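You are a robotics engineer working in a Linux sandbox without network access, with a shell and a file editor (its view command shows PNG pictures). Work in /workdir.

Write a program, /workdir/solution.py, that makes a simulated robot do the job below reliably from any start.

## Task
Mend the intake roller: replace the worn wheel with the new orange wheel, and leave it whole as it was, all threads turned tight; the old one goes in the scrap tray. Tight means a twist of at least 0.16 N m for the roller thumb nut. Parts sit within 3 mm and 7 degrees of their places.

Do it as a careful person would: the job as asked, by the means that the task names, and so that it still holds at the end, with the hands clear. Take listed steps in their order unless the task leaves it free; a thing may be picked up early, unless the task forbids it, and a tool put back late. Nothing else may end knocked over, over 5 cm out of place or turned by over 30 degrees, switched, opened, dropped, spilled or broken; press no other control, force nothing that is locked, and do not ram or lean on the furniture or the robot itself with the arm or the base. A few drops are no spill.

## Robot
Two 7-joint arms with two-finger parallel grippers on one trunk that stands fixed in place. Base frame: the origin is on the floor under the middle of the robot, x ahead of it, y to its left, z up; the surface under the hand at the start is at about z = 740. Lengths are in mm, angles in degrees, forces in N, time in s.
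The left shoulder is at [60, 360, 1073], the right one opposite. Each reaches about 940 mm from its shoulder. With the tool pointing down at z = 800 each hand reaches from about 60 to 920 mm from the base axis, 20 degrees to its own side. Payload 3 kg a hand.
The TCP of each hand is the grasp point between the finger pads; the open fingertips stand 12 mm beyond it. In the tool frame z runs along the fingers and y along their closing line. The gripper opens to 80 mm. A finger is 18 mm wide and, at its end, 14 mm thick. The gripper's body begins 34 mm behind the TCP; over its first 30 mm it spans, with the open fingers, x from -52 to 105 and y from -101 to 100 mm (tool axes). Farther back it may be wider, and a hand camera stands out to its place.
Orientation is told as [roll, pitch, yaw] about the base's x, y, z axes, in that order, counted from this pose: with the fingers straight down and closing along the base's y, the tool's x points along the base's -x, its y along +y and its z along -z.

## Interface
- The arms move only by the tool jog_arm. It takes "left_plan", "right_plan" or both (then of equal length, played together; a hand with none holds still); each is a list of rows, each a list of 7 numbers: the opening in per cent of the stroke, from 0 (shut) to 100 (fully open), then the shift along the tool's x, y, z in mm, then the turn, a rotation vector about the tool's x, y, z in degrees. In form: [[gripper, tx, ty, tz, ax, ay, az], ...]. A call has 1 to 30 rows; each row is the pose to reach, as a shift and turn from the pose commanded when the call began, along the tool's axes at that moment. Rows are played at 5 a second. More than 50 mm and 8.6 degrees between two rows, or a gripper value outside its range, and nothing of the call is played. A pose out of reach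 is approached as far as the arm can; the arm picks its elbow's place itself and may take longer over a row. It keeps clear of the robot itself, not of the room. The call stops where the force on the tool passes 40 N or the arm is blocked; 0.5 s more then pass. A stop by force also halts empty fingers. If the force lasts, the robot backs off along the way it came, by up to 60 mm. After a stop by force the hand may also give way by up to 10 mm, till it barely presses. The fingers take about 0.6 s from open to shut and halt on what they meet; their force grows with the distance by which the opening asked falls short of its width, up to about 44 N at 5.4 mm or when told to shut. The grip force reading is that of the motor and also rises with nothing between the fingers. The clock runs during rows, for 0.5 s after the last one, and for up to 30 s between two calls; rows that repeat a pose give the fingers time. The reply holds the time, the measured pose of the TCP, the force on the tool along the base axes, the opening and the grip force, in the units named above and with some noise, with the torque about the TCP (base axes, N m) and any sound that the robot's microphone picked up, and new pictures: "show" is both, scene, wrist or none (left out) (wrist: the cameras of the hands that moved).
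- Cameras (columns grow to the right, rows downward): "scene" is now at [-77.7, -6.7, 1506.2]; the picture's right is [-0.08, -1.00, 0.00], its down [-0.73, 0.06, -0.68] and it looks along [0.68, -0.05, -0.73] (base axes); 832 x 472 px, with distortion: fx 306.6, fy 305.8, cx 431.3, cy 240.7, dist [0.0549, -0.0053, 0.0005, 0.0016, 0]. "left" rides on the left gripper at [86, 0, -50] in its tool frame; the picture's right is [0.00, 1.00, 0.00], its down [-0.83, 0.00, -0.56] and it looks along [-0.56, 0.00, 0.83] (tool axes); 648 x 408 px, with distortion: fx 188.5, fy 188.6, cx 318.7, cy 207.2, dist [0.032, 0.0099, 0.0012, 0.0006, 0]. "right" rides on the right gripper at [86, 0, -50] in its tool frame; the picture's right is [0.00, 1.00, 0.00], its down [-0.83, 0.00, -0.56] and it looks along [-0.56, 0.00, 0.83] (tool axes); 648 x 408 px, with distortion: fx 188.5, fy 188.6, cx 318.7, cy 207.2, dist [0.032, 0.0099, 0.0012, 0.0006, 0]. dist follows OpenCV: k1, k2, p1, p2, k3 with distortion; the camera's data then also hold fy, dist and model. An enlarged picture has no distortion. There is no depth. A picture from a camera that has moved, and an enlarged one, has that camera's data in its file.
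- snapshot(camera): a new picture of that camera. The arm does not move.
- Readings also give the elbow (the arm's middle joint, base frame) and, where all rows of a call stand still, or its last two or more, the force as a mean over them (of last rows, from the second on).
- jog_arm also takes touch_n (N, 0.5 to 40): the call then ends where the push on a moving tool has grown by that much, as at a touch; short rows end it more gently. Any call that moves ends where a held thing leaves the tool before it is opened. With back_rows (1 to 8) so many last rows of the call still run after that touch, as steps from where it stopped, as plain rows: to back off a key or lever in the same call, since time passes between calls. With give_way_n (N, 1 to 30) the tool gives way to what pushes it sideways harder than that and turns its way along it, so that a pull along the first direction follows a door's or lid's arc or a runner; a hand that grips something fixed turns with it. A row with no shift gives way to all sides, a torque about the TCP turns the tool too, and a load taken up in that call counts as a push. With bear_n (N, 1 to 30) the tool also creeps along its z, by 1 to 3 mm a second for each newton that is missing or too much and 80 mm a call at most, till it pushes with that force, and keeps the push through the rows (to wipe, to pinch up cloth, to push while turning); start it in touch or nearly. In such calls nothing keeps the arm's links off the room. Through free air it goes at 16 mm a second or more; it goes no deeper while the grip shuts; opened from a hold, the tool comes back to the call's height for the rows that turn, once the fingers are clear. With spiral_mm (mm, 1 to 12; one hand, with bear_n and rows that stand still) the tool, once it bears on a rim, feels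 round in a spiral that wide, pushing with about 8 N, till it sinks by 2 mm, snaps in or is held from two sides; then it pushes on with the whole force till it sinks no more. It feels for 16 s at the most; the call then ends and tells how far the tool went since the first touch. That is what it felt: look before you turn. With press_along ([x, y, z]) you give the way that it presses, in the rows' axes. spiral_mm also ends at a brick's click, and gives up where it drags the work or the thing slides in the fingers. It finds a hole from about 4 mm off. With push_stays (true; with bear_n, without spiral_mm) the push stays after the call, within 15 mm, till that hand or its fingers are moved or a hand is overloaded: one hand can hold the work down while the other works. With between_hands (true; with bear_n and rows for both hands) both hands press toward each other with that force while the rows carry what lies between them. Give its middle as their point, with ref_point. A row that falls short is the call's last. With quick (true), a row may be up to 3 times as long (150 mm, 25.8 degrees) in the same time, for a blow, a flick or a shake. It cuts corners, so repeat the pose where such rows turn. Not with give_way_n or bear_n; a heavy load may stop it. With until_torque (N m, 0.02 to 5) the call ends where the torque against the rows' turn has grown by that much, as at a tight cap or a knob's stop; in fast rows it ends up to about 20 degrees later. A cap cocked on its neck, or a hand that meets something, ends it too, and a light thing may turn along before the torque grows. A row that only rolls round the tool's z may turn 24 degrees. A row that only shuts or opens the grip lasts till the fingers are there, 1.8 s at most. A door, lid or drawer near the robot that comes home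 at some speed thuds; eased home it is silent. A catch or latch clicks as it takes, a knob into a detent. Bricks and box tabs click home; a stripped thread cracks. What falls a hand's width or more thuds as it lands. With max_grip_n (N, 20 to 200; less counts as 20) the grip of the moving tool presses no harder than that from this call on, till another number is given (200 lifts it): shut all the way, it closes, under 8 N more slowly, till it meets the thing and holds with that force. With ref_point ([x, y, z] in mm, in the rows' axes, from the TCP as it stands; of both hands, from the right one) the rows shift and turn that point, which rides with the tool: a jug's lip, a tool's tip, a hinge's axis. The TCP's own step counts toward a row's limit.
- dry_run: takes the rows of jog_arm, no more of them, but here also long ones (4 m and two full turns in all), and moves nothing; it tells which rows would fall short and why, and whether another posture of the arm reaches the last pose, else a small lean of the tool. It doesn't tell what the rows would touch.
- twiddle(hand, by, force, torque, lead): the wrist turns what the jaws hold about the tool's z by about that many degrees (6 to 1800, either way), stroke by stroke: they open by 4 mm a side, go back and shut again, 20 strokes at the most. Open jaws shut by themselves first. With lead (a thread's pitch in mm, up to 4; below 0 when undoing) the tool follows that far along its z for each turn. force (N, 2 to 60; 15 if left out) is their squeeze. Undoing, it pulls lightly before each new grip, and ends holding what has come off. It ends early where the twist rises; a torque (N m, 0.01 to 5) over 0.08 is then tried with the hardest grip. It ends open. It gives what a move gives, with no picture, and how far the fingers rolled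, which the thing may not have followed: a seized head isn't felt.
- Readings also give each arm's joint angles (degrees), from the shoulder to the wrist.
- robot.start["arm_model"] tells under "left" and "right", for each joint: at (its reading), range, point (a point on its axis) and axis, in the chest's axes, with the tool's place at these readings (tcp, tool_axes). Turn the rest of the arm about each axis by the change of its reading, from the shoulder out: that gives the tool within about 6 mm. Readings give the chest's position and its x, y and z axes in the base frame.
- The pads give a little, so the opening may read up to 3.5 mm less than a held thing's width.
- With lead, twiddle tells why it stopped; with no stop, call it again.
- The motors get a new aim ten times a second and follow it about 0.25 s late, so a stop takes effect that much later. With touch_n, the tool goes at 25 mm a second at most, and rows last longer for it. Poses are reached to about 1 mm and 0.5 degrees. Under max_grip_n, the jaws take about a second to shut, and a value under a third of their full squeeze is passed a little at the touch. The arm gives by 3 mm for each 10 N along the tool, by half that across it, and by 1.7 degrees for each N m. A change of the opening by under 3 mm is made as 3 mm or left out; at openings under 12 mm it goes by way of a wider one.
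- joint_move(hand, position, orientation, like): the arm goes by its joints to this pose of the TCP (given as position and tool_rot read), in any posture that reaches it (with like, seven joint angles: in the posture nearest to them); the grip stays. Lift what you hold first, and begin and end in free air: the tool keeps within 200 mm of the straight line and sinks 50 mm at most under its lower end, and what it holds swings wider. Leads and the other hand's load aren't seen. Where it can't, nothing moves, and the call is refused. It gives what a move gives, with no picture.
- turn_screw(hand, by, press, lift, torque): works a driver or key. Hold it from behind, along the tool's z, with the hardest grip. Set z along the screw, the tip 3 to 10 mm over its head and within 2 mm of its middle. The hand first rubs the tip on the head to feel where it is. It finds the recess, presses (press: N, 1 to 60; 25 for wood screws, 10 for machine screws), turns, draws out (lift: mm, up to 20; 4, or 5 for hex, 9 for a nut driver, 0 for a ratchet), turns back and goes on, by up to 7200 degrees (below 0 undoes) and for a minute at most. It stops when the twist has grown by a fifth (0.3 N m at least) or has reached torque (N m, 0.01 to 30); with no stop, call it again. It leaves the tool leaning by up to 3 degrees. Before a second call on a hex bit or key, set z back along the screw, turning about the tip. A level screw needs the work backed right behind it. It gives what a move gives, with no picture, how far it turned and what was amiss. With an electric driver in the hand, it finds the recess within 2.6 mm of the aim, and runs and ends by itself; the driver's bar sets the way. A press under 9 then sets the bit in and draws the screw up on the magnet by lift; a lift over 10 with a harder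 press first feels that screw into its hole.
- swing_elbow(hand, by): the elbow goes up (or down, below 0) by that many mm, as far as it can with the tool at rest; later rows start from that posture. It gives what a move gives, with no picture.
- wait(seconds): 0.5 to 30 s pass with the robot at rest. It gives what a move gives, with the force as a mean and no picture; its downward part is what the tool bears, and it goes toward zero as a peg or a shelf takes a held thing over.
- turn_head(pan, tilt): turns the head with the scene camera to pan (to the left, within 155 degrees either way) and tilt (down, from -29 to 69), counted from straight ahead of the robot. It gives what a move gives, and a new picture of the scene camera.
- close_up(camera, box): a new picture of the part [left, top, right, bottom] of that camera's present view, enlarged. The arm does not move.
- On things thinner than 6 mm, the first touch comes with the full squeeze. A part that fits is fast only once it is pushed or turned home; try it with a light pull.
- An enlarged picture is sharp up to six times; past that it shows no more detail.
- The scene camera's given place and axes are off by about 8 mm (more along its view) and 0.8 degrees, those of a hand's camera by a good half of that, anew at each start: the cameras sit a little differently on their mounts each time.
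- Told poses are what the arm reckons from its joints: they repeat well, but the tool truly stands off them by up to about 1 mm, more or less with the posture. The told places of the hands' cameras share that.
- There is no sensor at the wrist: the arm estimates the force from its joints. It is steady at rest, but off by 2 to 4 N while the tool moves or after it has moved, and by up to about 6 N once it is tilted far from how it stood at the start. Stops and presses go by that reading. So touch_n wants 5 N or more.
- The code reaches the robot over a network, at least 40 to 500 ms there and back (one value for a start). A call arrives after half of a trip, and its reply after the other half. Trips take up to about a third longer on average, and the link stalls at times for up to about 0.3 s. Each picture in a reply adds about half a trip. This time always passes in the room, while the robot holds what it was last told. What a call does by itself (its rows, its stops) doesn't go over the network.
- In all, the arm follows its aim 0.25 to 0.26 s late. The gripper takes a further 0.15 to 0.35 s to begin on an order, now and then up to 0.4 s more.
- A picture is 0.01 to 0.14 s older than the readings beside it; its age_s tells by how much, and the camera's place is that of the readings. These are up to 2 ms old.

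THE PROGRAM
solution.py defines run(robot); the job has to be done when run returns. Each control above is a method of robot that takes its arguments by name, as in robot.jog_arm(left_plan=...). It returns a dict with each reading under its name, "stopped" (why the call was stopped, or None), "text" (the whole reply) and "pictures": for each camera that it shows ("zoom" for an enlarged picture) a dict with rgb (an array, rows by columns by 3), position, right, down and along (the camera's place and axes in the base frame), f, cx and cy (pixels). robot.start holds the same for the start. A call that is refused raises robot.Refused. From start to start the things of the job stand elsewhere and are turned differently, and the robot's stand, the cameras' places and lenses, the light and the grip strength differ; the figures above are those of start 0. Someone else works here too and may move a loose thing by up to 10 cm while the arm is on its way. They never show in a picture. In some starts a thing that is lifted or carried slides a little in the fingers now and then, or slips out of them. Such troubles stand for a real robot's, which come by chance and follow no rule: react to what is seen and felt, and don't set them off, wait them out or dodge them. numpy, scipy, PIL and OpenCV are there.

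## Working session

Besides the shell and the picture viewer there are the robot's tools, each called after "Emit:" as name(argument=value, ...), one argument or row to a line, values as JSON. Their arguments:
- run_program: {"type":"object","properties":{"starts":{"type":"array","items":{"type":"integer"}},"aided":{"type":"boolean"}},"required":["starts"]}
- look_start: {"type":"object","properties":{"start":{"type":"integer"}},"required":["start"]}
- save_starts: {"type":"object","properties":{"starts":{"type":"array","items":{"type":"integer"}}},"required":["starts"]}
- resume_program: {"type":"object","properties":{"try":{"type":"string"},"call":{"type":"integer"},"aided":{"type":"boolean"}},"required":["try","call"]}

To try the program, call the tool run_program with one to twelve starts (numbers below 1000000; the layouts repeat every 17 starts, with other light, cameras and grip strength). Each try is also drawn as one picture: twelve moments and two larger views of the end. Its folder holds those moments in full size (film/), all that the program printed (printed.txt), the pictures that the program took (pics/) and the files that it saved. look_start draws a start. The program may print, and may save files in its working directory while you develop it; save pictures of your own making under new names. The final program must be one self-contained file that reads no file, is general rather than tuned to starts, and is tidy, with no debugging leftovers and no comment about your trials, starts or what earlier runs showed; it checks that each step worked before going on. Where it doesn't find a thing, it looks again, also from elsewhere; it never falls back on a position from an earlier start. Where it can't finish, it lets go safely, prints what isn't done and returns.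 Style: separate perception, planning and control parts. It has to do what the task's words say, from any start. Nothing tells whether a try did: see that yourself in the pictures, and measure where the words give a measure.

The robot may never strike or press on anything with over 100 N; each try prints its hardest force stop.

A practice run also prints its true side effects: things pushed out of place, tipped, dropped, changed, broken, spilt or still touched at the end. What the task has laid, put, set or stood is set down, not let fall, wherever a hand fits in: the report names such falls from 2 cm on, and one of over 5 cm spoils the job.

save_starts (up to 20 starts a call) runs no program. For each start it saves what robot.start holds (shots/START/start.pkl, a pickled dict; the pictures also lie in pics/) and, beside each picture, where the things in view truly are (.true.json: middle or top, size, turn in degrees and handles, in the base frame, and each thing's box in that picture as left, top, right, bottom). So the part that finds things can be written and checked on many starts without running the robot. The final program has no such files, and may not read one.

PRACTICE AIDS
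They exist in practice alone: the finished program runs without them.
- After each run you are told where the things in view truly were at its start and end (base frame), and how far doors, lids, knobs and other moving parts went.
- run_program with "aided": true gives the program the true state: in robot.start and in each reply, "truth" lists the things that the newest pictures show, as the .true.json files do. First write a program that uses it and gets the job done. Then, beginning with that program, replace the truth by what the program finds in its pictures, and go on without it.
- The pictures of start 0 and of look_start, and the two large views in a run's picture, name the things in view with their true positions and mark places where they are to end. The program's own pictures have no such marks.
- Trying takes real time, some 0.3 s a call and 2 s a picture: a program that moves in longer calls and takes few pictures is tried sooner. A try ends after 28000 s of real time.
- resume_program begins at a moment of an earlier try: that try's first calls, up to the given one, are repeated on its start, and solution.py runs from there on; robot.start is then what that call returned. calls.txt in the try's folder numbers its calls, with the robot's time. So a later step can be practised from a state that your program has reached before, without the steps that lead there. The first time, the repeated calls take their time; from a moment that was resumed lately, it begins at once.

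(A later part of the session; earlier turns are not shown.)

View /workdir/view/m.png

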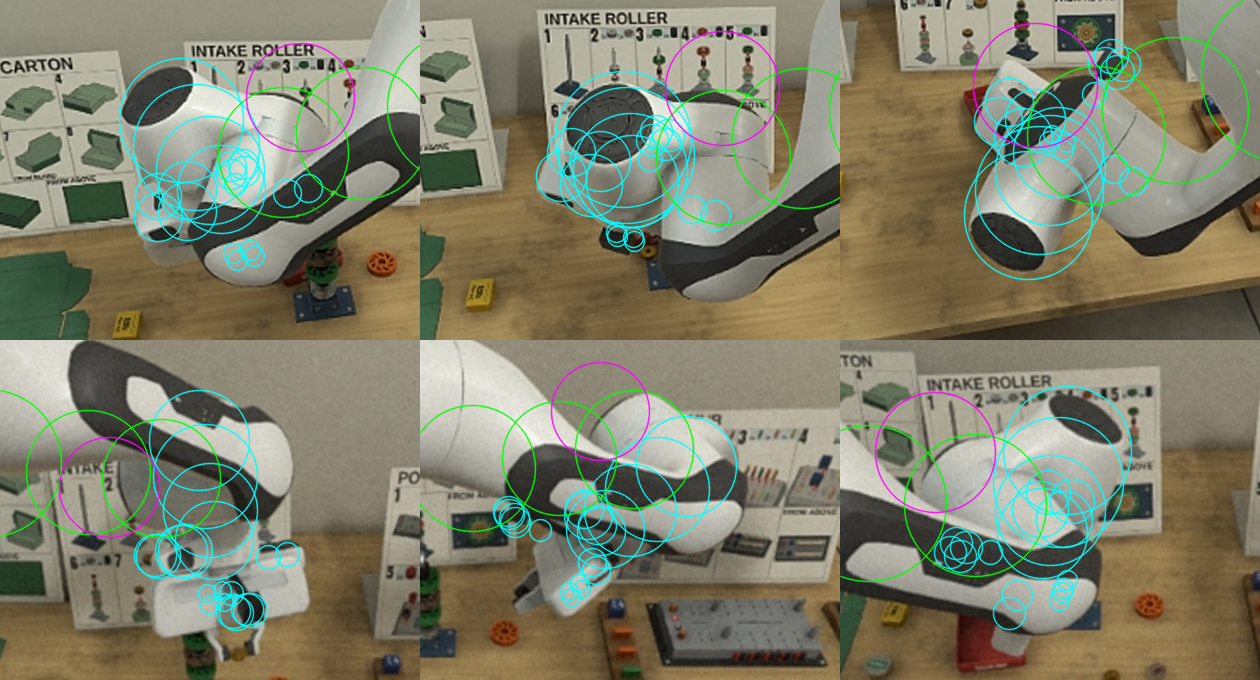

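```bash
cd /workdir; cat mk.sh; wc -l src/* dev/*; cat src/p0_head* src/p1_geometry* src/p2_parts*
```

```text
#!/bin/bash
cd /workdir; cat src/p0_head.py src/p1_geometry.py src/p2_parts.py src/p3a_view.py src/p3b_fit.py src/p3c_find.py src/p4_plan.py src/p5_control.py src/p6_job.py "$@" > solution.py; python3 -m py_compile solution.py && python3 -m pyflakes solution.py 2>/dev/null | head
    15 src/p0_head.py
    97 src/p1_geometry.py
    81 src/p2_parts.py
    92 src/p3a_view.py
   110 src/p3b_fit.py
    52 src/p3c_find.py
   296 src/p4_plan.py
   127 src/p5_control.py
   389 src/p6_job.py
     3 dev/cal14.pkl
     9 dev/cam0.py
    18 dev/col.py
    38 dev/common.py
    40 dev/ctl_v0.py
    18 dev/e1.py
    21 dev/e10.py
    27 dev/e11.py
    18 dev/e12.py
    32 dev/e13.py
     7 dev/e14.py
    14 dev/e15.py
    18 dev/e2.py
    41 dev/e3.py
     6 dev/e4.py
    15 dev/e5.py
    31 dev/e6.py
    13 dev/e7.py
    28 dev/e8.py
    25 dev/e9.py
    27 dev/fitctl.py
    62 dev/harness.py
    24 dev/kin0.py
    89 dev/lib0.py
    12 dev/shape.py
     7 dev/sum.sh
    16 dev/t_cal.py
     8 dev/t_cal2.py
    17 dev/t_map.py
    34 dev/t_plan.py
    13 dev/t_plan2.py
  1990 total
"""Mend the intake roller: strip the shaft down to the worn wheel, swap it, rebuild.

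The thumb nut is worked from above. Every other part is held by its rim with the
hand leaning 45 degrees: the shaft then passes between the gripper's body and its
camera, and the same hold still reaches the bench.

Units: mm, degrees, N, N m. Places are in the base frame unless said otherwise.
"""
from dataclasses import dataclass, field, replace

import cv2
import numpy as np
from scipy import ndimage, optimize
from scipy.spatial.transform import Rotation



# ---------------------------------------------------------------- geometry

UP = np.array([0.0, 0.0, 1.0])
FINGERS_DOWN = np.diag([1.0, -1.0, -1.0])


class Trouble(Exception):
    """A step did not work."""


def wrap(angle, period=360.0):
    return (angle + period / 2) % period - period / 2


def direction(heading):
    angle = np.radians(heading)
    return np.stack([np.cos(angle), np.sin(angle), np.zeros_like(angle)], -1)


def level_distance(a, b):
    return np.linalg.norm(a[..., :2] - b[..., :2], axis=-1)


def pose_at(position, heading, tilt, bank=0.0):
    """Poses of the TCP are arrays [x, y, z, heading, tilt, bank], one or many.

    The camera's side of the hand faces `heading`, the fingers lean that way by `tilt`, and
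    `bank` slants their closing line. Headings are not wrapped, so they tell the way to turn.
    """
    return np.stack(np.broadcast_arrays(*np.moveaxis(position, -1, 0), heading, tilt, bank), -1).astype(float)


def tool_axes(pose):
    angles = np.stack([pose[..., 3], pose[..., 5], -pose[..., 4]], -1)
    turn = Rotation.from_euler("ZXY", angles.reshape(-1, 3), degrees=True).as_matrix()
    return (turn @ FINGERS_DOWN).reshape(*pose.shape[:-1], 3, 3)


def pose_from(position, axes, near_heading):
    heading, bank, pitch = Rotation.from_matrix(axes @ FINGERS_DOWN).as_euler("ZXY", degrees=True)
    return pose_at(position, near_heading + wrap(heading - near_heading), -pitch, bank)


def shifted(pose, by=(0.0, 0.0, 0.0), turn=0.0):
    return pose + pose_at(np.asarray(by, float), turn, 0.0)


def at_height(place, z):
    place = np.array(place, float)
    place[..., 2] = z
    return place


def steps_between(start, goal, step, turn=8.0):
    """Evenly spaced poses after `start` up to `goal`; many pairs share one count."""
    way = goal - start
    count = max(np.linalg.norm(way[..., :3], axis=-1).max() / step, np.linalg.norm(way[..., 3:], axis=-1).max() / turn)
    count = max(1, int(np.ceil(count)))
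    return [start + way * k / count for k in range(1, count + 1)]


@dataclass(frozen=True)
class Frame:
    """Where a part is: the middle of its underside, and axes with z along the bore and x to one of its corners."""
    origin: np.ndarray
    axes: np.ndarray

    @classmethod
    def upright(cls, origin, yaw=0.0):
        return cls(np.array(origin, float), Rotation.from_euler("z", yaw, degrees=True).as_matrix())

    @classmethod
    def of_tool(cls, pose):
        return cls(pose[:3], tool_axes(pose))

    @property
    def yaw(self):
        return float(np.degrees(np.arctan2(self.axes[1, 0] - self.axes[0, 1], self.axes[0, 0] + self.axes[1, 1])))

    @property
    def lean(self):
        return float(np.degrees(np.arccos(np.clip(self.axes[2, 2], -1, 1))))

    def place(self, points):
        return self.origin + points @ self.axes.T

    def moved(self, change):
        """Shifted by change[:3] and turned about its origin by the rotation vector change[3:]."""
        return Frame(self.origin + change[:3], Rotation.from_rotvec(change[3:], degrees=True).as_matrix() @ self.axes)

    def carrying(self, inner):
        return Frame(self.place(inner.origin), self.axes @ inner.axes)

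    def seen_from(self, outer):
        return Frame((self.origin - outer.origin) @ outer.axes, outer.axes.T @ self.axes)


# ---------------------------------------------------------------- the parts

def circle(radius, z, count=48):
    """Outlines are arrays of edge points, each with the edge's direction. The part's face lies to its left."""
    angles = np.arange(count) * 360.0 / count
    return np.stack([radius * direction(angles) + z * UP, direction(angles + 90)], 1)


def polygon(radii, angles, z, shares=(0.3, 0.5, 0.7)):
    corners = np.reshape(radii, (-1, 1)) * direction(np.asarray(angles, float)) + z * UP
    sides = np.roll(corners, -1, 0) - corners
    ways = sides / np.linalg.norm(sides, axis=1, keepdims=True)
    return np.concatenate([np.stack([corners + share * sides, ways], 1) for share in shares])


def hole(outline):
    return outline * np.array([[1], [-1]])


def hexagon(across_flats, z):
    return polygon(across_flats / np.sqrt(3), np.arange(6) * 60, z, np.linspace(0.15, 0.85, 8))


def wheel_outline(z):
    radii, angles = [12.65, 16.7, 21.0, 21.0, 16.7, 12.65], np.array([0.7, 10.7, 21.2, 42.2, 30.0, 18.2])
    windows = [polygon(radii, angles + 40 * k, z, (0.35, 0.65)) for k in range(9)]
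    return np.concatenate([circle(25.4, z, 72), hole(hexagon(13.1, z)), *map(hole, windows)])


@dataclass(frozen=True, eq=False)
class Kind:
    name: str
    radius: float
    height: float
    outline: np.ndarray     # the edges of the top face
    period: float           # the outline repeats after this turn; 0 if it is round
    colour: tuple           # redness and blueness against the bench's wood
    shade: tuple            # least and most brightness against the wood
    face: float             # a radius at which the top face has that colour all round
    tilt: float = 45.0      # how the hand leans to hold it


GREEN_WHEEL = Kind("green wheel", 25.4, 12.7, wheel_outline(12.7), 120, (-0.78, -0.25), (-1.6, 0.5), 23.2)
ORANGE_WHEEL = replace(GREEN_WHEEL, name="orange wheel", colour=(0.53, -0.35), shade=(-1.2, 0.7))
WORN_WHEEL = replace(GREEN_WHEEL, name="worn wheel", colour=(0.15, 0.08), shade=(-1.4, 0.3))
SPACER = Kind("spacer", 10.3, 25.0, np.concatenate([circle(10.3, 25.0), hole(hexagon(13.1, 25.0))]),
              60, (-0.2, 0.42), (-3.0, -0.6), 9.0)
BEARING = Kind("bearing", 15.55, 8.8, np.concatenate([circle(15.55, 8.8), hole(circle(11.85, 8.8)), circle(8.95, 8.8),
                                                      hole(hexagon(13.1, 8.8))]),
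               60, (-0.15, 0.33), (-1.0, 1.0), 13.7)
NUT = Kind("thumb nut", 12.85, 16.0, np.concatenate([circle(12.55, 16.0, 100), hole(circle(4.1, 16.0))]),
           0, (0.1, -0.82), (-1.3, 0.7), 8.5, tilt=0.0)
SHAFT_END = Kind("shaft", 7.3, 0.0, hexagon(12.6, 0.0), 60, (-0.15, 0.33), (-1.2, 1.0), 5.3)
TRAY = Kind("scrap tray", 55.0, 28.0, polygon(75.0, np.arange(4) * 90 + 45, 28.0, np.linspace(0.12, 0.88, 20)),
            90, (0.74, 0.26), (-1.5, 0.6), 40.0)

# From the bottom up: each part that is handled, and how high its underside sits above the bench.
STACK = ((WORN_WHEEL, 117.2), (SPACER, 129.9), (GREEN_WHEEL, 154.9), (SPACER, 167.6), (BEARING, 192.4), (NUT, 201.2))
HEX_TOP, STUD_TOP = 198.5, 216.5
PITCH = 1.25
BENCH_HEIGHT = 740.0    # roughly; it is measured at the roller
TRAY_FLOOR = 4.0
BLUE, GREY = (-0.36, 0.42), (-0.17, 0.37)


def hand_balls(opening, side=1):
    """The hand as balls [x, y, z, radius] in tool axes: the fingers, the body, and the camera with the wrist.

    The wrist has a handle on one side: `side` is 1 for the left arm and -1 for its mirror image, the right.
    """
    fingers = [(x, way * (opening / 2 + y), z, radius) for way in (-1, 1)
               for x, y, z, radius in ((-3, 7, 5, 8), (3, 7, 5, 8), (0, 8, -9, 11), (0, 17, -24, 12))]
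    body = [(x, y, z, 11) for z, half in ((-44, 10), (-67, 15), (-90, 20)) for x in (-half, half) for y in range(-91, 92, 26)]
    rest = [(-41, y, z, 12) for y in (-10, 10) for z in (-52, -68)]
    rest += [(x, y, -60, 19) for x in (80, 92) for y in (-8, 8)] + [(50, 0, -76, 14)]
    rest += [(x, side * y, -128, radius) for y, radius in ((40, 32), (72, 26)) for x in (-14, 14)]
    rest += [(0, -side * y, -104, 16) for y in (65, 90)]
    rest += [(0, 0, -135, 48), (0, 0, -170, 56), (0, 0, -207, 62), (0, 0, -245, 58)]
    return np.array(fingers, float), np.array(body, float), np.array(rest, float)
```

```bash
cd /workdir; cat src/p3a_view* src/p3b_fit*
```

```text
# ---------------------------------------------------------------- perception: pictures and colours

@dataclass
class View:
    """A picture with its camera. `axes` holds the picture's right, down and along as columns."""
    rgb: np.ndarray
    position: np.ndarray
    axes: np.ndarray
    focus: np.ndarray
    centre: np.ndarray
    distortion: np.ndarray
    wood: np.ndarray = None     # how this camera renders the bench; colours are told against it

    @classmethod
    def of(cls, picture):
        axes = np.column_stack([picture[key] for key in ("right", "down", "along")])
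        return cls(np.asarray(picture["rgb"], np.float32), np.array(picture["position"], float),
                   Rotation.from_matrix(axes).as_matrix(), np.array([picture["f"], picture.get("fy", picture["f"])]),
                   np.array([picture["cx"], picture["cy"]]), np.array(picture.get("dist", np.zeros(5)), float))

    def remounted(self, tool, mount):
        """The view with the camera's seat corrected by a shift (mm) and a turn (degrees) in tool axes."""
        turn = Rotation.from_rotvec(tool @ mount[3:], degrees=True).as_matrix()
        return replace(self, position=self.position + tool @ mount[:3], axes=turn @ self.axes)

    def project(self, points):
        seen = (points - self.position) @ self.axes
        ahead = seen[..., 2] > 0.3 * np.linalg.norm(seen, axis=-1)
        x, y = np.moveaxis(seen[..., :2] / np.where(ahead, seen[..., 2], 1.0)[..., None], -1, 0)
        k1, k2, p1, p2, k3 = self.distortion
        r2 = x * x + y * y
        gain = 1 + r2 * (k1 + r2 * (k2 + r2 * k3))
        bent = np.stack([x * gain + 2 * p1 * x * y + p2 * (r2 + 2 * x * x),
                         y * gain + 2 * p2 * x * y + p1 * (r2 + 2 * y * y)], -1)
        return np.where(ahead[..., None], bent * self.focus + self.centre, -1e4)

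    def shows(self, points):
        pixel = self.project(points)
        return ((pixel >= 0) & (pixel <= np.array(self.rgb.shape[1::-1]) - 1)).all(-1)

    def sample(self, image, points):
        """The values of `image` where a two-dimensional array of points appears; zero outside the picture."""
        return pick(image, self.project(points))

    def pixel_size(self, point):
        return float((point - self.position) @ self.axes[:, 2] / self.focus[0])

    def colours(self):
        return log_colour(self.rgb) - self.wood

    def box_around(self, point, radius):
        """A box of the picture's own shape that holds a ball of this radius."""
        size = np.array(self.rgb.shape[1::-1], float)
        half = size * min(0.5, radius / self.pixel_size(point) / size[1])
        middle = np.clip(self.project(point), half, size - half)
        return [int(round(v)) for v in (*(middle - half), *(middle + half))]


def pick(image, pixels, interpolation=cv2.INTER_LINEAR):
    return cv2.remap(np.asarray(image, np.float32), pixels.astype(np.float32), None, interpolation)


def level_grid(centre, reach, cell):
    """Points of a level square about `centre`, indexed [x, y]."""
    line = np.arange(-round(reach / cell), round(reach / cell) + 1) * cell
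    x, y = np.meshgrid(line, line, indexing="ij")
    return centre + np.stack([x, y, np.zeros_like(x)], -1)


def log_colour(rgb, blur=0.7):
    """Redness, blueness and brightness as logarithms: light and colour cast only shift them."""
    r, g, b = np.moveaxis(np.log(cv2.GaussianBlur(rgb, (0, 0), blur) + 4.0), -1, 0)
    return np.stack([r - g, b - g, (r + g) / 2], -1)


def wood_colour(view):
    """The commonest warm colour of a wide view, which is the bench's."""
    colour = log_colour(view.rgb).reshape(-1, 3)
    colour = colour[(colour[:, 0] - colour[:, 1] > 0.5) & (colour[:, 0] > 0.0) & (colour[:, 2] > 3.8)]
    mode = np.median(colour, axis=0)
    for reach in (0.2, 0.1, 0.07):
        mode = np.median(colour[np.linalg.norm(colour[:, :2] - mode[:2], axis=1) < reach], axis=0)
    return mode


def likeness(colours, colour, shade=(-3.0, 3.0)):
    """From 0 to 1: how well each pixel matches a colour within a range of brightness."""
    spread = 0.13 + 0.2 * np.linalg.norm(np.subtract(colour, GREY))
    off_shade = colours[..., 2] - np.clip(colours[..., 2], *shade)
    return np.exp(-0.5 * (np.square(colours[..., :2] - colour).sum(-1) / spread ** 2 + np.square(off_shade / 0.25)))


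# ---------------------------------------------------------------- perception: fitting outlines

LEVEL = (5.0, 5.0, 3.0, 0.01, 0.01, 5.0)    # how far a fit may plausibly shift and turn
LOOSE = (5.0, 5.0, 3.0, 3.0, 3.0, 5.0)


@dataclass(frozen=True)
class Fit:
    frame: Frame
    share: float    # of the outline that lies on edges of the right colour


class OutlineFitter:
    """Lays the outline of a part's top face on the edges of a picture."""

    def __init__(self, view, kind):
        self.view, self.kind = view, kind
        self.image = cv2.GaussianBlur(view.rgb, (0, 0), 1.0)
        self.face = likeness(view.colours(), kind.colour, kind.shade).astype(np.float32)

    def fit(self, guess, reach, freedom=LEVEL, depths=(0.0,)):
        frame = self.sweep(guess, reach, depths)
        turns = np.arange(0, max(self.kind.period, 1), 60)
        fits = [self.refine(frame.carrying(Frame.upright(np.zeros(3), turn)), freedom) for turn in turns]
        return max(fits, key=lambda fit: fit.share)

    def normals(self, frame, outline):
        """Where the outline appears, and the way from there onto the face."""
        pixels = self.view.project(frame.place(outline[:, 0]))
        along = self.view.project(frame.place(outline[:, 0] + 0.1 * outline[:, 1])) - pixels
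        along /= np.linalg.norm(along, axis=1, keepdims=True) + 1e-9
        return pixels, along[:, ::-1] * [1, -1]

    def sweep(self, guess, reach, depths):
        """Tries level shifts within `reach`, shifts along the line of sight and turns about the bore."""
        view, period = self.view, max(self.kind.period, 1)
        scale = view.pixel_size(guess.origin)
        smooth = np.log(cv2.GaussianBlur(view.rgb, (0, 0), max(0.8, 0.4 / scale)) + 12.0)
        gx, gy = (cv2.Sobel(smooth, cv2.CV_32F, *order, scale=0.125 / scale) for order in ((1, 0), (0, 1)))
        tensor = np.stack([(gx * gx).sum(-1), (gx * gy).sum(-1), (gy * gy).sum(-1)], -1)
        shifts = level_grid(np.zeros(3), reach, 0.8).reshape(-1, 3)
        sight = (guess.origin - view.position) / np.linalg.norm(guess.origin - view.position)
        outline = self.kind.outline[::1 + len(self.kind.outline) // 110]
        best = (-np.inf, guess)
        for depth in depths:
            for turn in wrap(np.arange(0, period, 4.0), period):
                frame = Frame(guess.origin + depth * sight, guess.axes).carrying(Frame.upright(np.zeros(3), turn))
                normals = self.normals(frame, outline)[1]
                pixels = view.project(frame.place(outline[:, 0]) + shifts[:, None])
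                xx, xy, yy = np.moveaxis(pick(tensor, pixels), -1, 0)
                across = np.maximum(xx * normals[:, 0] ** 2 + 2 * xy * normals.prod(1) + yy * normals[:, 1] ** 2, 0)
                edge = np.tanh((np.sqrt(across) - 2 * np.sqrt(np.maximum(xx + yy - across, 0))).clip(0) / 0.4)
                score = (edge * pick(self.face, pixels + normals * max(1.5, 0.8 / scale))).mean(1)
                if score.max() > best[0]:
                    best = (score.max(), Frame(frame.origin + shifts[score.argmax()], frame.axes))
        return best[1]

    def nearest_edges(self, pixels, normals, reach):
        """How far along each normal the likeliest edge of the face lies, in pixels, and whether there is one."""
        steps = np.arange(-np.ceil(2 * reach) - 2, np.ceil(2 * reach) + 3) / 2
        lines = pixels[:, None] + steps[:, None] * normals[:, None]
        profile = pick(self.image, lines, cv2.INTER_CUBIC)
        slope = np.linalg.norm(profile[:, 2:] - profile[:, :-2], axis=-1) / (profile.mean((1, 2))[:, None] + 15.0)
        peaks = (slope[:, 1:-1] >= np.maximum(slope[:, :-2], slope[:, 2:])) & (slope[:, 1:-1] > 0.04)
        face = pick(self.face, lines[:, 2:-2] + 3.0 * normals[:, None])
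        merit = peaks * (face > 0.25) * face * np.sqrt(slope[:, 1:-1]) * np.exp(-(steps[2:-2] / reach) ** 2)
        index = merit.argmax(1)
        before, peak, after = (slope[np.arange(len(index)), index + k] for k in range(3))
        fraction = np.clip((before - after) / (2 * (before - 2 * peak + after) - 1e-9), -0.5, 0.5)
        return steps[2:-2][index] + fraction / 2, merit.any(1)

    def refine(self, guess, freedom):
        view, outline, stiffness = self.view, self.kind.outline, 1 / np.square(freedom)
        scale, change = view.pixel_size(guess.origin), np.zeros(6)
        for reach in (1.6, 1.2, 0.9, 0.7, 0.6, 0.6, 0.6):
            pixels, normals = self.normals(guess.moved(change), outline)
            gaps, found = self.nearest_edges(pixels, normals, max(2.0, reach / scale))
            nudged = [view.project(guess.moved(change + 0.01 * step).place(outline[:, 0])) for step in np.eye(6)]
            slopes = np.stack([((moved - pixels) * normals).sum(1) / 0.01 for moved in nudged], 1)
            step, spread = np.zeros(6), max(0.6, reach / scale / 3)
            for _ in range(4):
                weights = found / (1 + ((gaps - slopes @ step) / spread) ** 2)
                step = np.linalg.solve(slopes.T @ (slopes * weights[:, None]) + np.diag(stiffness),
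                                       slopes.T @ (weights * gaps) - stiffness * change)
            change += step
        return Fit(guess.moved(change), float(np.mean(found & (np.abs(gaps - slopes @ step) < max(1.0, 0.4 / scale)))))


def solve_mount(sightings):
    """The camera's seat on the hand, from views of one fixed point.

    A sighting is the view with the told seat, the tool's axes and where the point appeared in that view.
    Returns the seat's correction, the point and each sighting's misfit.
    """
    def misfits(unknown):
        rows = []
        for view, tool, seen in sightings:
            true = view.remounted(tool, unknown[:6])
            error = (unknown[6:] - true.position) @ true.axes @ view.axes.T - (seen - view.position)
            distance = np.linalg.norm(seen - view.position)
            sight = (seen - view.position) / distance
            rows.append([*(error - (error @ sight) * sight), (error @ sight) * (70.0 / distance) ** 2])
        return np.array(rows)

    prior = 0.3 / np.array([5.0, 5.0, 5.0, 0.4, 0.4, 0.4])
    start = np.concatenate([np.zeros(6), np.mean([seen for _, _, seen in sightings], 0)])
    unknown = optimize.least_squares(lambda x: np.concatenate([misfits(x).ravel(), prior * x[:6]]), start).x
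    return unknown[:6], unknown[6:], np.linalg.norm(misfits(unknown), axis=1)
```

```bash
cd /workdir; cat src/p3c_find* src/p4_plan*
```

```text
# ---------------------------------------------------------------- perception: finding things

def peaks_of(score, grid, least, apart):
    """The grid points where the score peaks above `least`, best first."""
    tops = (score == ndimage.maximum_filter(score, apart)) & (score > least)
    return list(grid[tops][np.argsort(-score[tops])])


def spot_roller(view, bench_height):
    """Places on the bench where the roller's colours line up one above the other."""
    colours = view.colours()
    grid = level_grid(np.array([650.0, 0.0, bench_height]), 600.0, 5.0)
    bands = ((BLUE, (-2.0, 0.4), 6, 38), (GREEN_WHEEL.colour, GREEN_WHEEL.shade, 88, 20),
             (GREEN_WHEEL.colour, GREEN_WHEEL.shade, 163, 20), (NUT.colour, NUT.shade, 212, 6))
    score = np.ones(grid.shape[:2])
    for colour, shade, height, half_width in bands:
        match = ndimage.maximum_filter(likeness(colours, colour, shade), 2)
        score *= np.mean([view.sample(match, grid + [0, side * half_width, height]) for side in (-1, 1)], 0)
    return peaks_of(score ** (1 / len(bands)), grid, 0.35, 15)


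def hidden_by_hand(view, tool, opening, points):
    """Which points the camera's own hand hides."""
    fingers, body, _ = hand_balls(opening)
    rays = points - view.position
    rays /= np.linalg.norm(rays, axis=-1, keepdims=True)
    hidden = rays @ (tool.axes @ [0.23, 0.0, 0.97]) < 0.0
    for ball in np.concatenate([fingers, body[body[:, 2] > -50]]):
        to_ball = tool.place(ball[:3]) - view.position
        hidden |= rays @ to_ball > np.sqrt(to_ball @ to_ball - (ball[3] + 7.0) ** 2)
    return hidden


def spot_kind(view, kind, grid, visible):
    """Places of a level grid where a patch of the kind's colour and size stands out."""
    cell = grid[1, 0, 0] - grid[0, 0, 0]
    match = view.sample(likeness(view.colours(), kind.colour, kind.shade), grid) * visible
    reach = np.linalg.norm(level_grid(np.zeros(3), 1.4 * kind.radius + 14, cell), axis=-1)
    inside, around = reach <= kind.radius, (reach > 1.4 * kind.radius + 4) & (reach <= 1.4 * kind.radius + 14)
    kernel = (inside / inside.sum() - around / around.sum()).astype(np.float32)
    score = cv2.filter2D(match, -1, kernel, borderType=cv2.BORDER_CONSTANT)
    return peaks_of(score, grid, 0.22, int(2 * kind.radius / cell))


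def bare_wood(view, grid):
    """Which points of a grid on the bench show plain wood."""
    colours = cv2.GaussianBlur(view.colours(), (0, 0), 0.8)
    steps = np.hypot(*np.gradient(colours[..., 2]))
    plain = (np.abs(colours[..., 0]) < 0.1) & (np.abs(colours[..., 1] - 0.01) < 0.19) & (steps < 0.075) & (colours[..., 2] > -1.2)
    return view.sample(plain, grid) > 0.5


# ---------------------------------------------------------------- planning

CRUISE = 255.0      # height of the TCP over the bench at which a held part clears the shaft
GRIP_HEIGHT = 16.5  # of the TCP over a held part's underside: the fingertips just clear the bench
HOVER = 45.0        # the last look at a part is taken from this far over the grip


def grip_pose(foot, heading, tilt, bank=0.0):
    """Holds a part that stands at `foot` with the lowest corner of the pads."""
    heading, tilt = np.asarray(heading, float), np.asarray(tilt, float)
    corner = np.interp(tilt, [0, 15, 45], [0.0, -3.0, 1.0])[..., None] * direction(heading)
    return pose_at(foot + GRIP_HEIGHT * UP - corner, heading, tilt, bank)


def hover_pose(grip):
    """Over the grip and set back, so that the camera looks down more steeply."""
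    return shifted(grip, HOVER * UP - 12.0 * direction(grip[..., 3]))


def approach_opening(kind):
    return 2 * kind.radius + 20.0


@dataclass(eq=False)
class Thing:
    kind: Kind
    seat: float = 0.0       # the height of its underside over the bench when it is on the shaft
    frame: Frame = None     # where it was last seen off the shaft


class Bench:
    """What stands where, as far as it has been seen."""
    CELL, REACH = 5.0, 600.0

    def __init__(self, foot, stack):
        self.foot, self.stack, self.loose = foot, stack, []
        self.grid = level_grid(foot, self.REACH, self.CELL)
        self.bare, self.tall, self.table = np.zeros((3, *self.grid.shape[:2]), bool)

    def add_view(self, bare):
        """Whatever hides the wood up to the end of sight may be tall, except on the robot's side of the bench."""
        self.bare |= bare
        labels, _ = ndimage.label(ndimage.binary_opening(self.bare))
        wood = labels == np.bincount(labels[labels > 0], minlength=1).argmax()
        offset = self.grid - self.foot
        distance = np.linalg.norm(offset, axis=-1)
        sector = (np.degrees(np.arctan2(offset[..., 1], offset[..., 0])) % 360 // 3).astype(int)
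        sight = np.array(ndimage.maximum(distance * wood, sector, np.arange(120)))
        self.table = self.grid[..., 0] > np.percentile(self.grid[wood][:, 0], 0.5)
        self.tall = self.table & (distance > np.maximum(sight[sector], 120.0))

    def refresh(self, bare, visible):
        self.bare[visible] = bare[visible]

    def note(self, thing, frame):
        """Records a thing's place, or None once it is picked up; its outline is no longer unknown clutter."""
        for place in (thing.frame, frame):
            if place is not None:
                self.bare |= self.footprint(thing.kind, place)
        thing.frame = frame
        self.loose = [other for other in self.loose if other is not thing] + [thing] * (frame is not None)

    def footprint(self, kind, frame):
        spread = np.linalg.norm(kind.outline[:, 0, :2], axis=1).max() + 0.8 * kind.height + 8.0
        return level_distance(self.grid, frame.origin) < spread

    def behind_roller(self, eye, points):
        """Which points the roller hides from a camera."""
        hidden = np.zeros(points.shape[:-1], bool)
        for radius, height in ((58.0, 30.0), (28.0, 90.0), (28.0, 125.0), (28.0, 165.0), (18.0, 210.0)):
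            share = (eye[2] - self.foot[2] - height) / (eye[2] - points[..., 2:])
            hidden |= level_distance(eye + share * (points - eye), self.foot) < radius
        return hidden

    def may_be(self, thing, place):
        """Whether a thing could lie at a place, going by what else is known."""
        others = [other for other in self.loose if other is not thing and other.kind is not TRAY]
        return (self.look_up(self.table & ~self.tall, place)
                and all(level_distance(place, other.frame.origin) > other.kind.radius for other in others))

    def clutter(self):
        known = ndimage.binary_closing(self.bare) | (level_distance(self.grid, self.foot) < 90.0)
        for thing in self.loose:
            known |= self.footprint(thing.kind, thing.frame)
        return self.table & ~known

    def distance_map(self, cells):
        if not cells.any():
            return np.full(cells.shape, np.inf)
        return np.maximum(ndimage.distance_transform_edt(~cells) - 0.5, 0) * self.CELL

    def look_up(self, chart, points):
        index = np.rint((points - self.grid[0, 0])[..., :2] / self.CELL).astype(int).clip(0, len(chart) - 1)
        return chart[index[..., 0], index[..., 1]]

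    def distance_to(self, thing, points):
        """Level distance from the edge of a loose thing; below zero inside the tray."""
        if thing.kind is TRAY:
            beyond = np.abs((points - thing.frame.origin) @ thing.frame.axes)[..., :2] - TRAY.radius
            return np.linalg.norm(beyond.clip(0), axis=-1) + beyond.max(-1).clip(None, 0)
        return (level_distance(points, thing.frame.origin) - thing.kind.radius).clip(0)

    def obstacles(self, ignore=()):
        """A function that gives the gap between balls and the surroundings, with or without the roller."""
        charts = [(self.distance_map(self.tall), 275.0), (self.distance_map(self.clutter()), 48.0)]
        roller = [(55.0, 8.0), (32.0, 32.0), (25.4, 92.5), (10.5, 117.2), (7.3, HEX_TOP), (4.0, STUD_TOP)]
        roller += [(thing.kind.radius, thing.seat + thing.kind.height) for thing in self.stack]

        def gaps(centres, radii, with_roller):
            height = centres[..., 2] - self.foot[2]
            prisms = [(self.look_up(chart, centres), top) for chart, top in charts]
            prisms += [((np.abs(self.distance_to(thing, centres) + 1.5) - 1.5).clip(0), thing.kind.height)
                       for thing in self.loose if thing not in ignore]
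            from_axis = np.where(with_roller[:, None], level_distance(centres, self.foot), np.inf)
            prisms += [((from_axis - radius).clip(0), top) for radius, top in roller]
            nearest = np.min([np.hypot(level, (height - top).clip(0)) for level, top in prisms], 0)
            return (nearest - radii).min(-1)
        return gaps

    def parking_places(self, kind, count=45):
        """Bare places for a part, near the roller and the robot, that leave room to get at the other things."""
        places = self.grid[::4, ::4].reshape(-1, 3)
        room = self.look_up(self.distance_map(self.clutter() | ~self.table), places) - kind.radius
        from_roller = level_distance(places, self.foot)
        from_edge = self.look_up(self.distance_map(~self.table), places)
        cost = from_roller + 0.3 * (places[:, 0] - self.foot[0]) + 3 * (60.0 - room).clip(0) + (150.0 - from_edge).clip(0)
        for thing in self.loose:
            apart = self.distance_to(thing, places) - kind.radius
            room = np.minimum(room, apart)
            cost += 3 * ((70.0 if thing.kind is ORANGE_WHEEL else 45.0) - apart).clip(0)
        usable = np.flatnonzero((room > 22.0) & (from_roller > 115.0) & (from_roller < 380.0))
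        best = usable[np.argsort(cost[usable])[:count]]
        return places[best], cost[best]


class Linkage:
    """An arm's kinematics, for many postures at once."""
    LEVER = 200.0       # mm that weigh as much as a radian
    STRAIGHT_ELBOW = 29.0

    def __init__(self, model, chest_position, chest_axes):
        chest = Frame(np.array(chest_position, float), np.array(chest_axes, float).T)
        self.rest, self.limits = np.array(model["at"], float), np.array(model["range"], float)
        self.limits[3, 0] = max(self.limits[3, 0], self.STRAIGHT_ELBOW)
        self.points, self.ways = chest.place(np.array(model["point"])), np.array(model["axis"]) @ chest.axes.T
        self.tool = chest.carrying(Frame(np.array(model["tcp"], float), np.array(model["tool_axes"], float).T))

    def forward(self, joints):
        """The TCP, the tool's axes, the joints' points and the Jacobian."""
        turn, shift = np.tile(np.eye(3), (len(joints), 1, 1)), np.zeros((len(joints), 3))
        points, ways = [], []
        for point, way, angle in zip(self.points, self.ways, (joints - self.rest).T):
            points.append(turn @ point + shift)
            ways.append(turn @ way)
            turn = turn @ Rotation.from_rotvec(angle[:, None] * way, degrees=True).as_matrix()
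            shift = points[-1] - turn @ point
        points, ways, tcp = np.stack(points, 1), np.stack(ways, 1), turn @ self.tool.origin + shift
        jacobian = np.concatenate([np.cross(ways, tcp[:, None] - points), self.LEVER * ways], -1).transpose(0, 2, 1)
        return tcp, turn @ self.tool.axes, points, jacobian

    def follow(self, joints, poses):
        """Steps to nearby poses with the least joint motion, as the arm does. Also tells by how much it fell short."""
        goal = tool_axes(poses)
        for _ in range(3):
            tcp, axes, points, jacobian = self.forward(joints)
            turn = Rotation.from_matrix(goal @ axes.transpose(0, 2, 1)).as_rotvec()
            error = np.concatenate([poses[:, :3] - tcp, self.LEVER * turn], 1)
            square = jacobian @ jacobian.transpose(0, 2, 1)
            step = np.degrees(jacobian.transpose(0, 2, 1) @ np.linalg.solve(square + 25 * np.eye(6), error[..., None]))
            joints = joints + step[..., 0].clip(-15, 15)
        return joints, points, square, np.linalg.norm(error, axis=1)

    def margin(self, joints):
        return np.minimum(joints - self.limits[:, 0], self.limits[:, 1] - joints).min(1)


class Planner:
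    """Chooses how an arm takes and leaves things by rehearsing many ways of doing it."""

    def __init__(self, arm, bench):
        self.arm, self.bench = arm, bench

    def cruising(self, pose):
        return at_height(pose, self.bench.foot[2] + CRUISE)

    def route(self, start, goal):
        """Up, across and down; straight where the two poses are close."""
        start, goal = np.broadcast_arrays(start, goal)
        close = (level_distance(start, goal) < 30.0) & (np.abs(start - goal)[..., 3:].max(-1) < 16.0)
        rise = np.where(close[..., None], start, at_height(start, np.maximum(start[..., 2], self.bench.foot[2] + CRUISE)))
        return [rise, np.where(close[..., None], at_height(goal, np.maximum(start, goal)[..., 2]), self.cruising(goal)), goal]

    def headings(self, step, reach=330.0):
        return self.arm.pose[3] + step * np.arange(-(reach // step), reach // step + 1)

    def rehearse(self, stops, opening, ignore):
        """A cost for each way of visiting the stops in turn; infinite where the arm can't or would touch something."""
        count, linkage = len(stops[0]), self.arm.linkage
        gaps = self.bench.obstacles(ignore)
        balls = np.concatenate(hand_balls(opening, self.arm.side))
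        radii = np.concatenate([balls[:, 3], [62.0, 56.0, 56.0]])
        joints, here = np.tile(self.arm.joints, (count, 1)), np.tile(self.arm.pose, (count, 1))
        alive, travel = np.arange(count), np.zeros(count)
        gap, margin, agility = (np.full(count, np.inf) for _ in range(3))
        for stop in stops:
            for corner in self.route(here, stop):
                for poses in steps_between(here, corner, 45.0, 12.0) if np.any(here != corner) else []:
                    poses = poses[alive]
                    moved, points, square, short = linkage.follow(joints[alive], poses)
                    hand = poses[:, None, :3] + balls[:, :3] @ tool_axes(poses).transpose(0, 2, 1)
                    forearm = [points[:, 4] + share * (points[:, 3] - points[:, 4]) for share in (0.0, 0.25, 0.5)]
                    centres = np.concatenate([hand, np.stack(forearm, 1)], 1)
                    off_shaft = level_distance(poses, self.bench.foot) > 6.0
                    over_bench = (centres[:, 8:, 2] - radii[8:]).min(1) - self.bench.foot[2] + 12.0
                    leaving = 30.0 * (np.linalg.norm(poses[:, :3] - self.arm.pose[:3], axis=1) < 50.0) * (poses[:, 2] > self.arm.pose[2])
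                    gap[alive] = np.min([gap[alive], gaps(centres, radii, off_shaft) + leaving, over_bench], 0)
                    margin[alive] = np.minimum(margin[alive], np.where(short < 3.0, linkage.margin(moved), -1.0))
                    travel[alive] += np.abs(moved - joints[alive]).max(1)
                    joints[alive] = moved
                    alive = alive[(gap[alive] > 2.0) & (margin[alive] > 5.0)]
                    if not len(alive):
                        return np.full(count, np.inf)
                here = corner
            jacobian = linkage.forward(joints)[3]
            agility = np.minimum(agility, np.linalg.svd(jacobian, compute_uv=False)[:, -1])
        cost = np.full(count, np.inf)
        cost[alive] = (8 * (20.0 - gap).clip(0) + 3 * (25.0 - margin).clip(0) + 3 * (60.0 - agility).clip(0) + 0.15 * travel)[alive]
        self.last = (gap, margin, agility, travel)
        return cost

    def choose(self, stops, opening, ignore=(), bias=0.0):
        """The best of the ways, as its stops, or None."""
        stops = [stop.reshape(-1, 6) for stop in np.broadcast_arrays(*stops)]
        if not len(stops[0]):
            return None
        cost = self.rehearse(stops, opening, ignore) + np.ravel(bias)
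        self.best = [round(float(v[cost.argmin()]), 1) for v in (cost, *self.last)] if np.isfinite(cost.min()) else None
        return [stop[cost.argmin()] for stop in stops] if np.isfinite(cost.min()) else None

    def on_shaft(self, thing, heading):
        return grip_pose(self.bench.foot + thing.seat * UP, heading, thing.kind.tilt)

    def at_shaft(self, thing):
        """The grip on a part of the stack."""
        way = self.choose([self.on_shaft(thing, self.headings(10.0))], approach_opening(thing.kind))
        return way and way[0]

    def for_strokes(self, nut, turn):
        """A grip on the nut from which the wrist has room for a stroke; positive turns undo it."""
        grip = self.on_shaft(nut, self.headings(6.0, 360.0))
        way = self.choose([grip, shifted(grip, turn=turn)], approach_opening(NUT))
        return way and way[0]

    def parking(self, thing, grip):
        """Where to set down a part that is taken with this grip."""
        places, cost = self.bench.parking_places(thing.kind)
        turns = np.arange(-60.0, 61.0, 20.0) if grip[4] > 10 else np.arange(-270.0, 271.0, 45.0)
        goals = grip_pose(places[:, None], grip[3] + turns, grip[4], grip[5])
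        way = self.choose([grip, goals], approach_opening(thing.kind), [thing], np.repeat(0.5 * cost, len(turns)))
        return way and way[1]

    def fitting(self, thing, shaft_yaw):
        """The grips on the bench and on the shaft that bring a part's bore in line with the shaft."""
        headings = self.headings(10.0, 200.0)[:, None]
        sixths = np.arange(-2, 3)
        turn = wrap(shaft_yaw - thing.frame.yaw, 120.0) + 60.0 * sixths
        grips = grip_pose(thing.frame.origin, headings, thing.kind.tilt)
        bias = np.broadcast_to(25.0 * (sixths % 2) * (thing.kind.period == 120), (len(headings), len(sixths)))
        return self.choose([grips, self.on_shaft(thing, headings + turn)], approach_opening(thing.kind), [thing], bias)

    def taking(self, thing, tilts, banks=(0.0,)):
        """Any grip on a part that stands on the bench."""
        heading, tilt, bank = np.meshgrid(self.headings(10.0, 270.0), tilts, banks, indexing="ij")
        grips = grip_pose(thing.frame.origin, heading, tilt, bank)
        way = self.choose([grips], approach_opening(thing.kind), [thing], 8.0 * np.abs(bank))
        return way and way[0]

    def dropping(self, hold, tray):
        """Where a held wheel meets the tray's floor. A more upright hand clears the rim; the wheel then slants a little."""
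        heading, tilt = np.meshgrid(self.headings(10.0, 200.0), (28.0, 18.0, 8.0), indexing="ij")
        poses = pose_at(np.zeros(3), heading, tilt)
        axes = tool_axes(poses)
        middle, upright = axes @ hold.place(UP * WORN_WHEEL.height / 2), np.abs(axes[..., 2, :] @ hold.axes[:, 2])
        below = WORN_WHEEL.radius * np.sqrt(1 - upright ** 2) + WORN_WHEEL.height / 2 * upright
        poses = shifted(poses, tray.frame.origin + (TRAY_FLOOR + below[..., None]) * UP - middle)
        way = self.choose([poses], 2 * WORN_WHEEL.radius + 8.0, bias=3.0 * (28.0 - tilt))
        return way and way[0]

    def viewpoint(self, point, heading, tilt, height=CRUISE):
        """A pose over a point, as near to the wished heading as the arm allows."""
        headings = self.headings(10.0)
        poses = pose_at(at_height(point, self.bench.foot[2] + height), headings, tilt)
        way = self.choose([poses], self.arm.opening, bias=0.0 if heading is None else 4.0 * np.abs(wrap(headings - heading)))
        return way and way[0]
```

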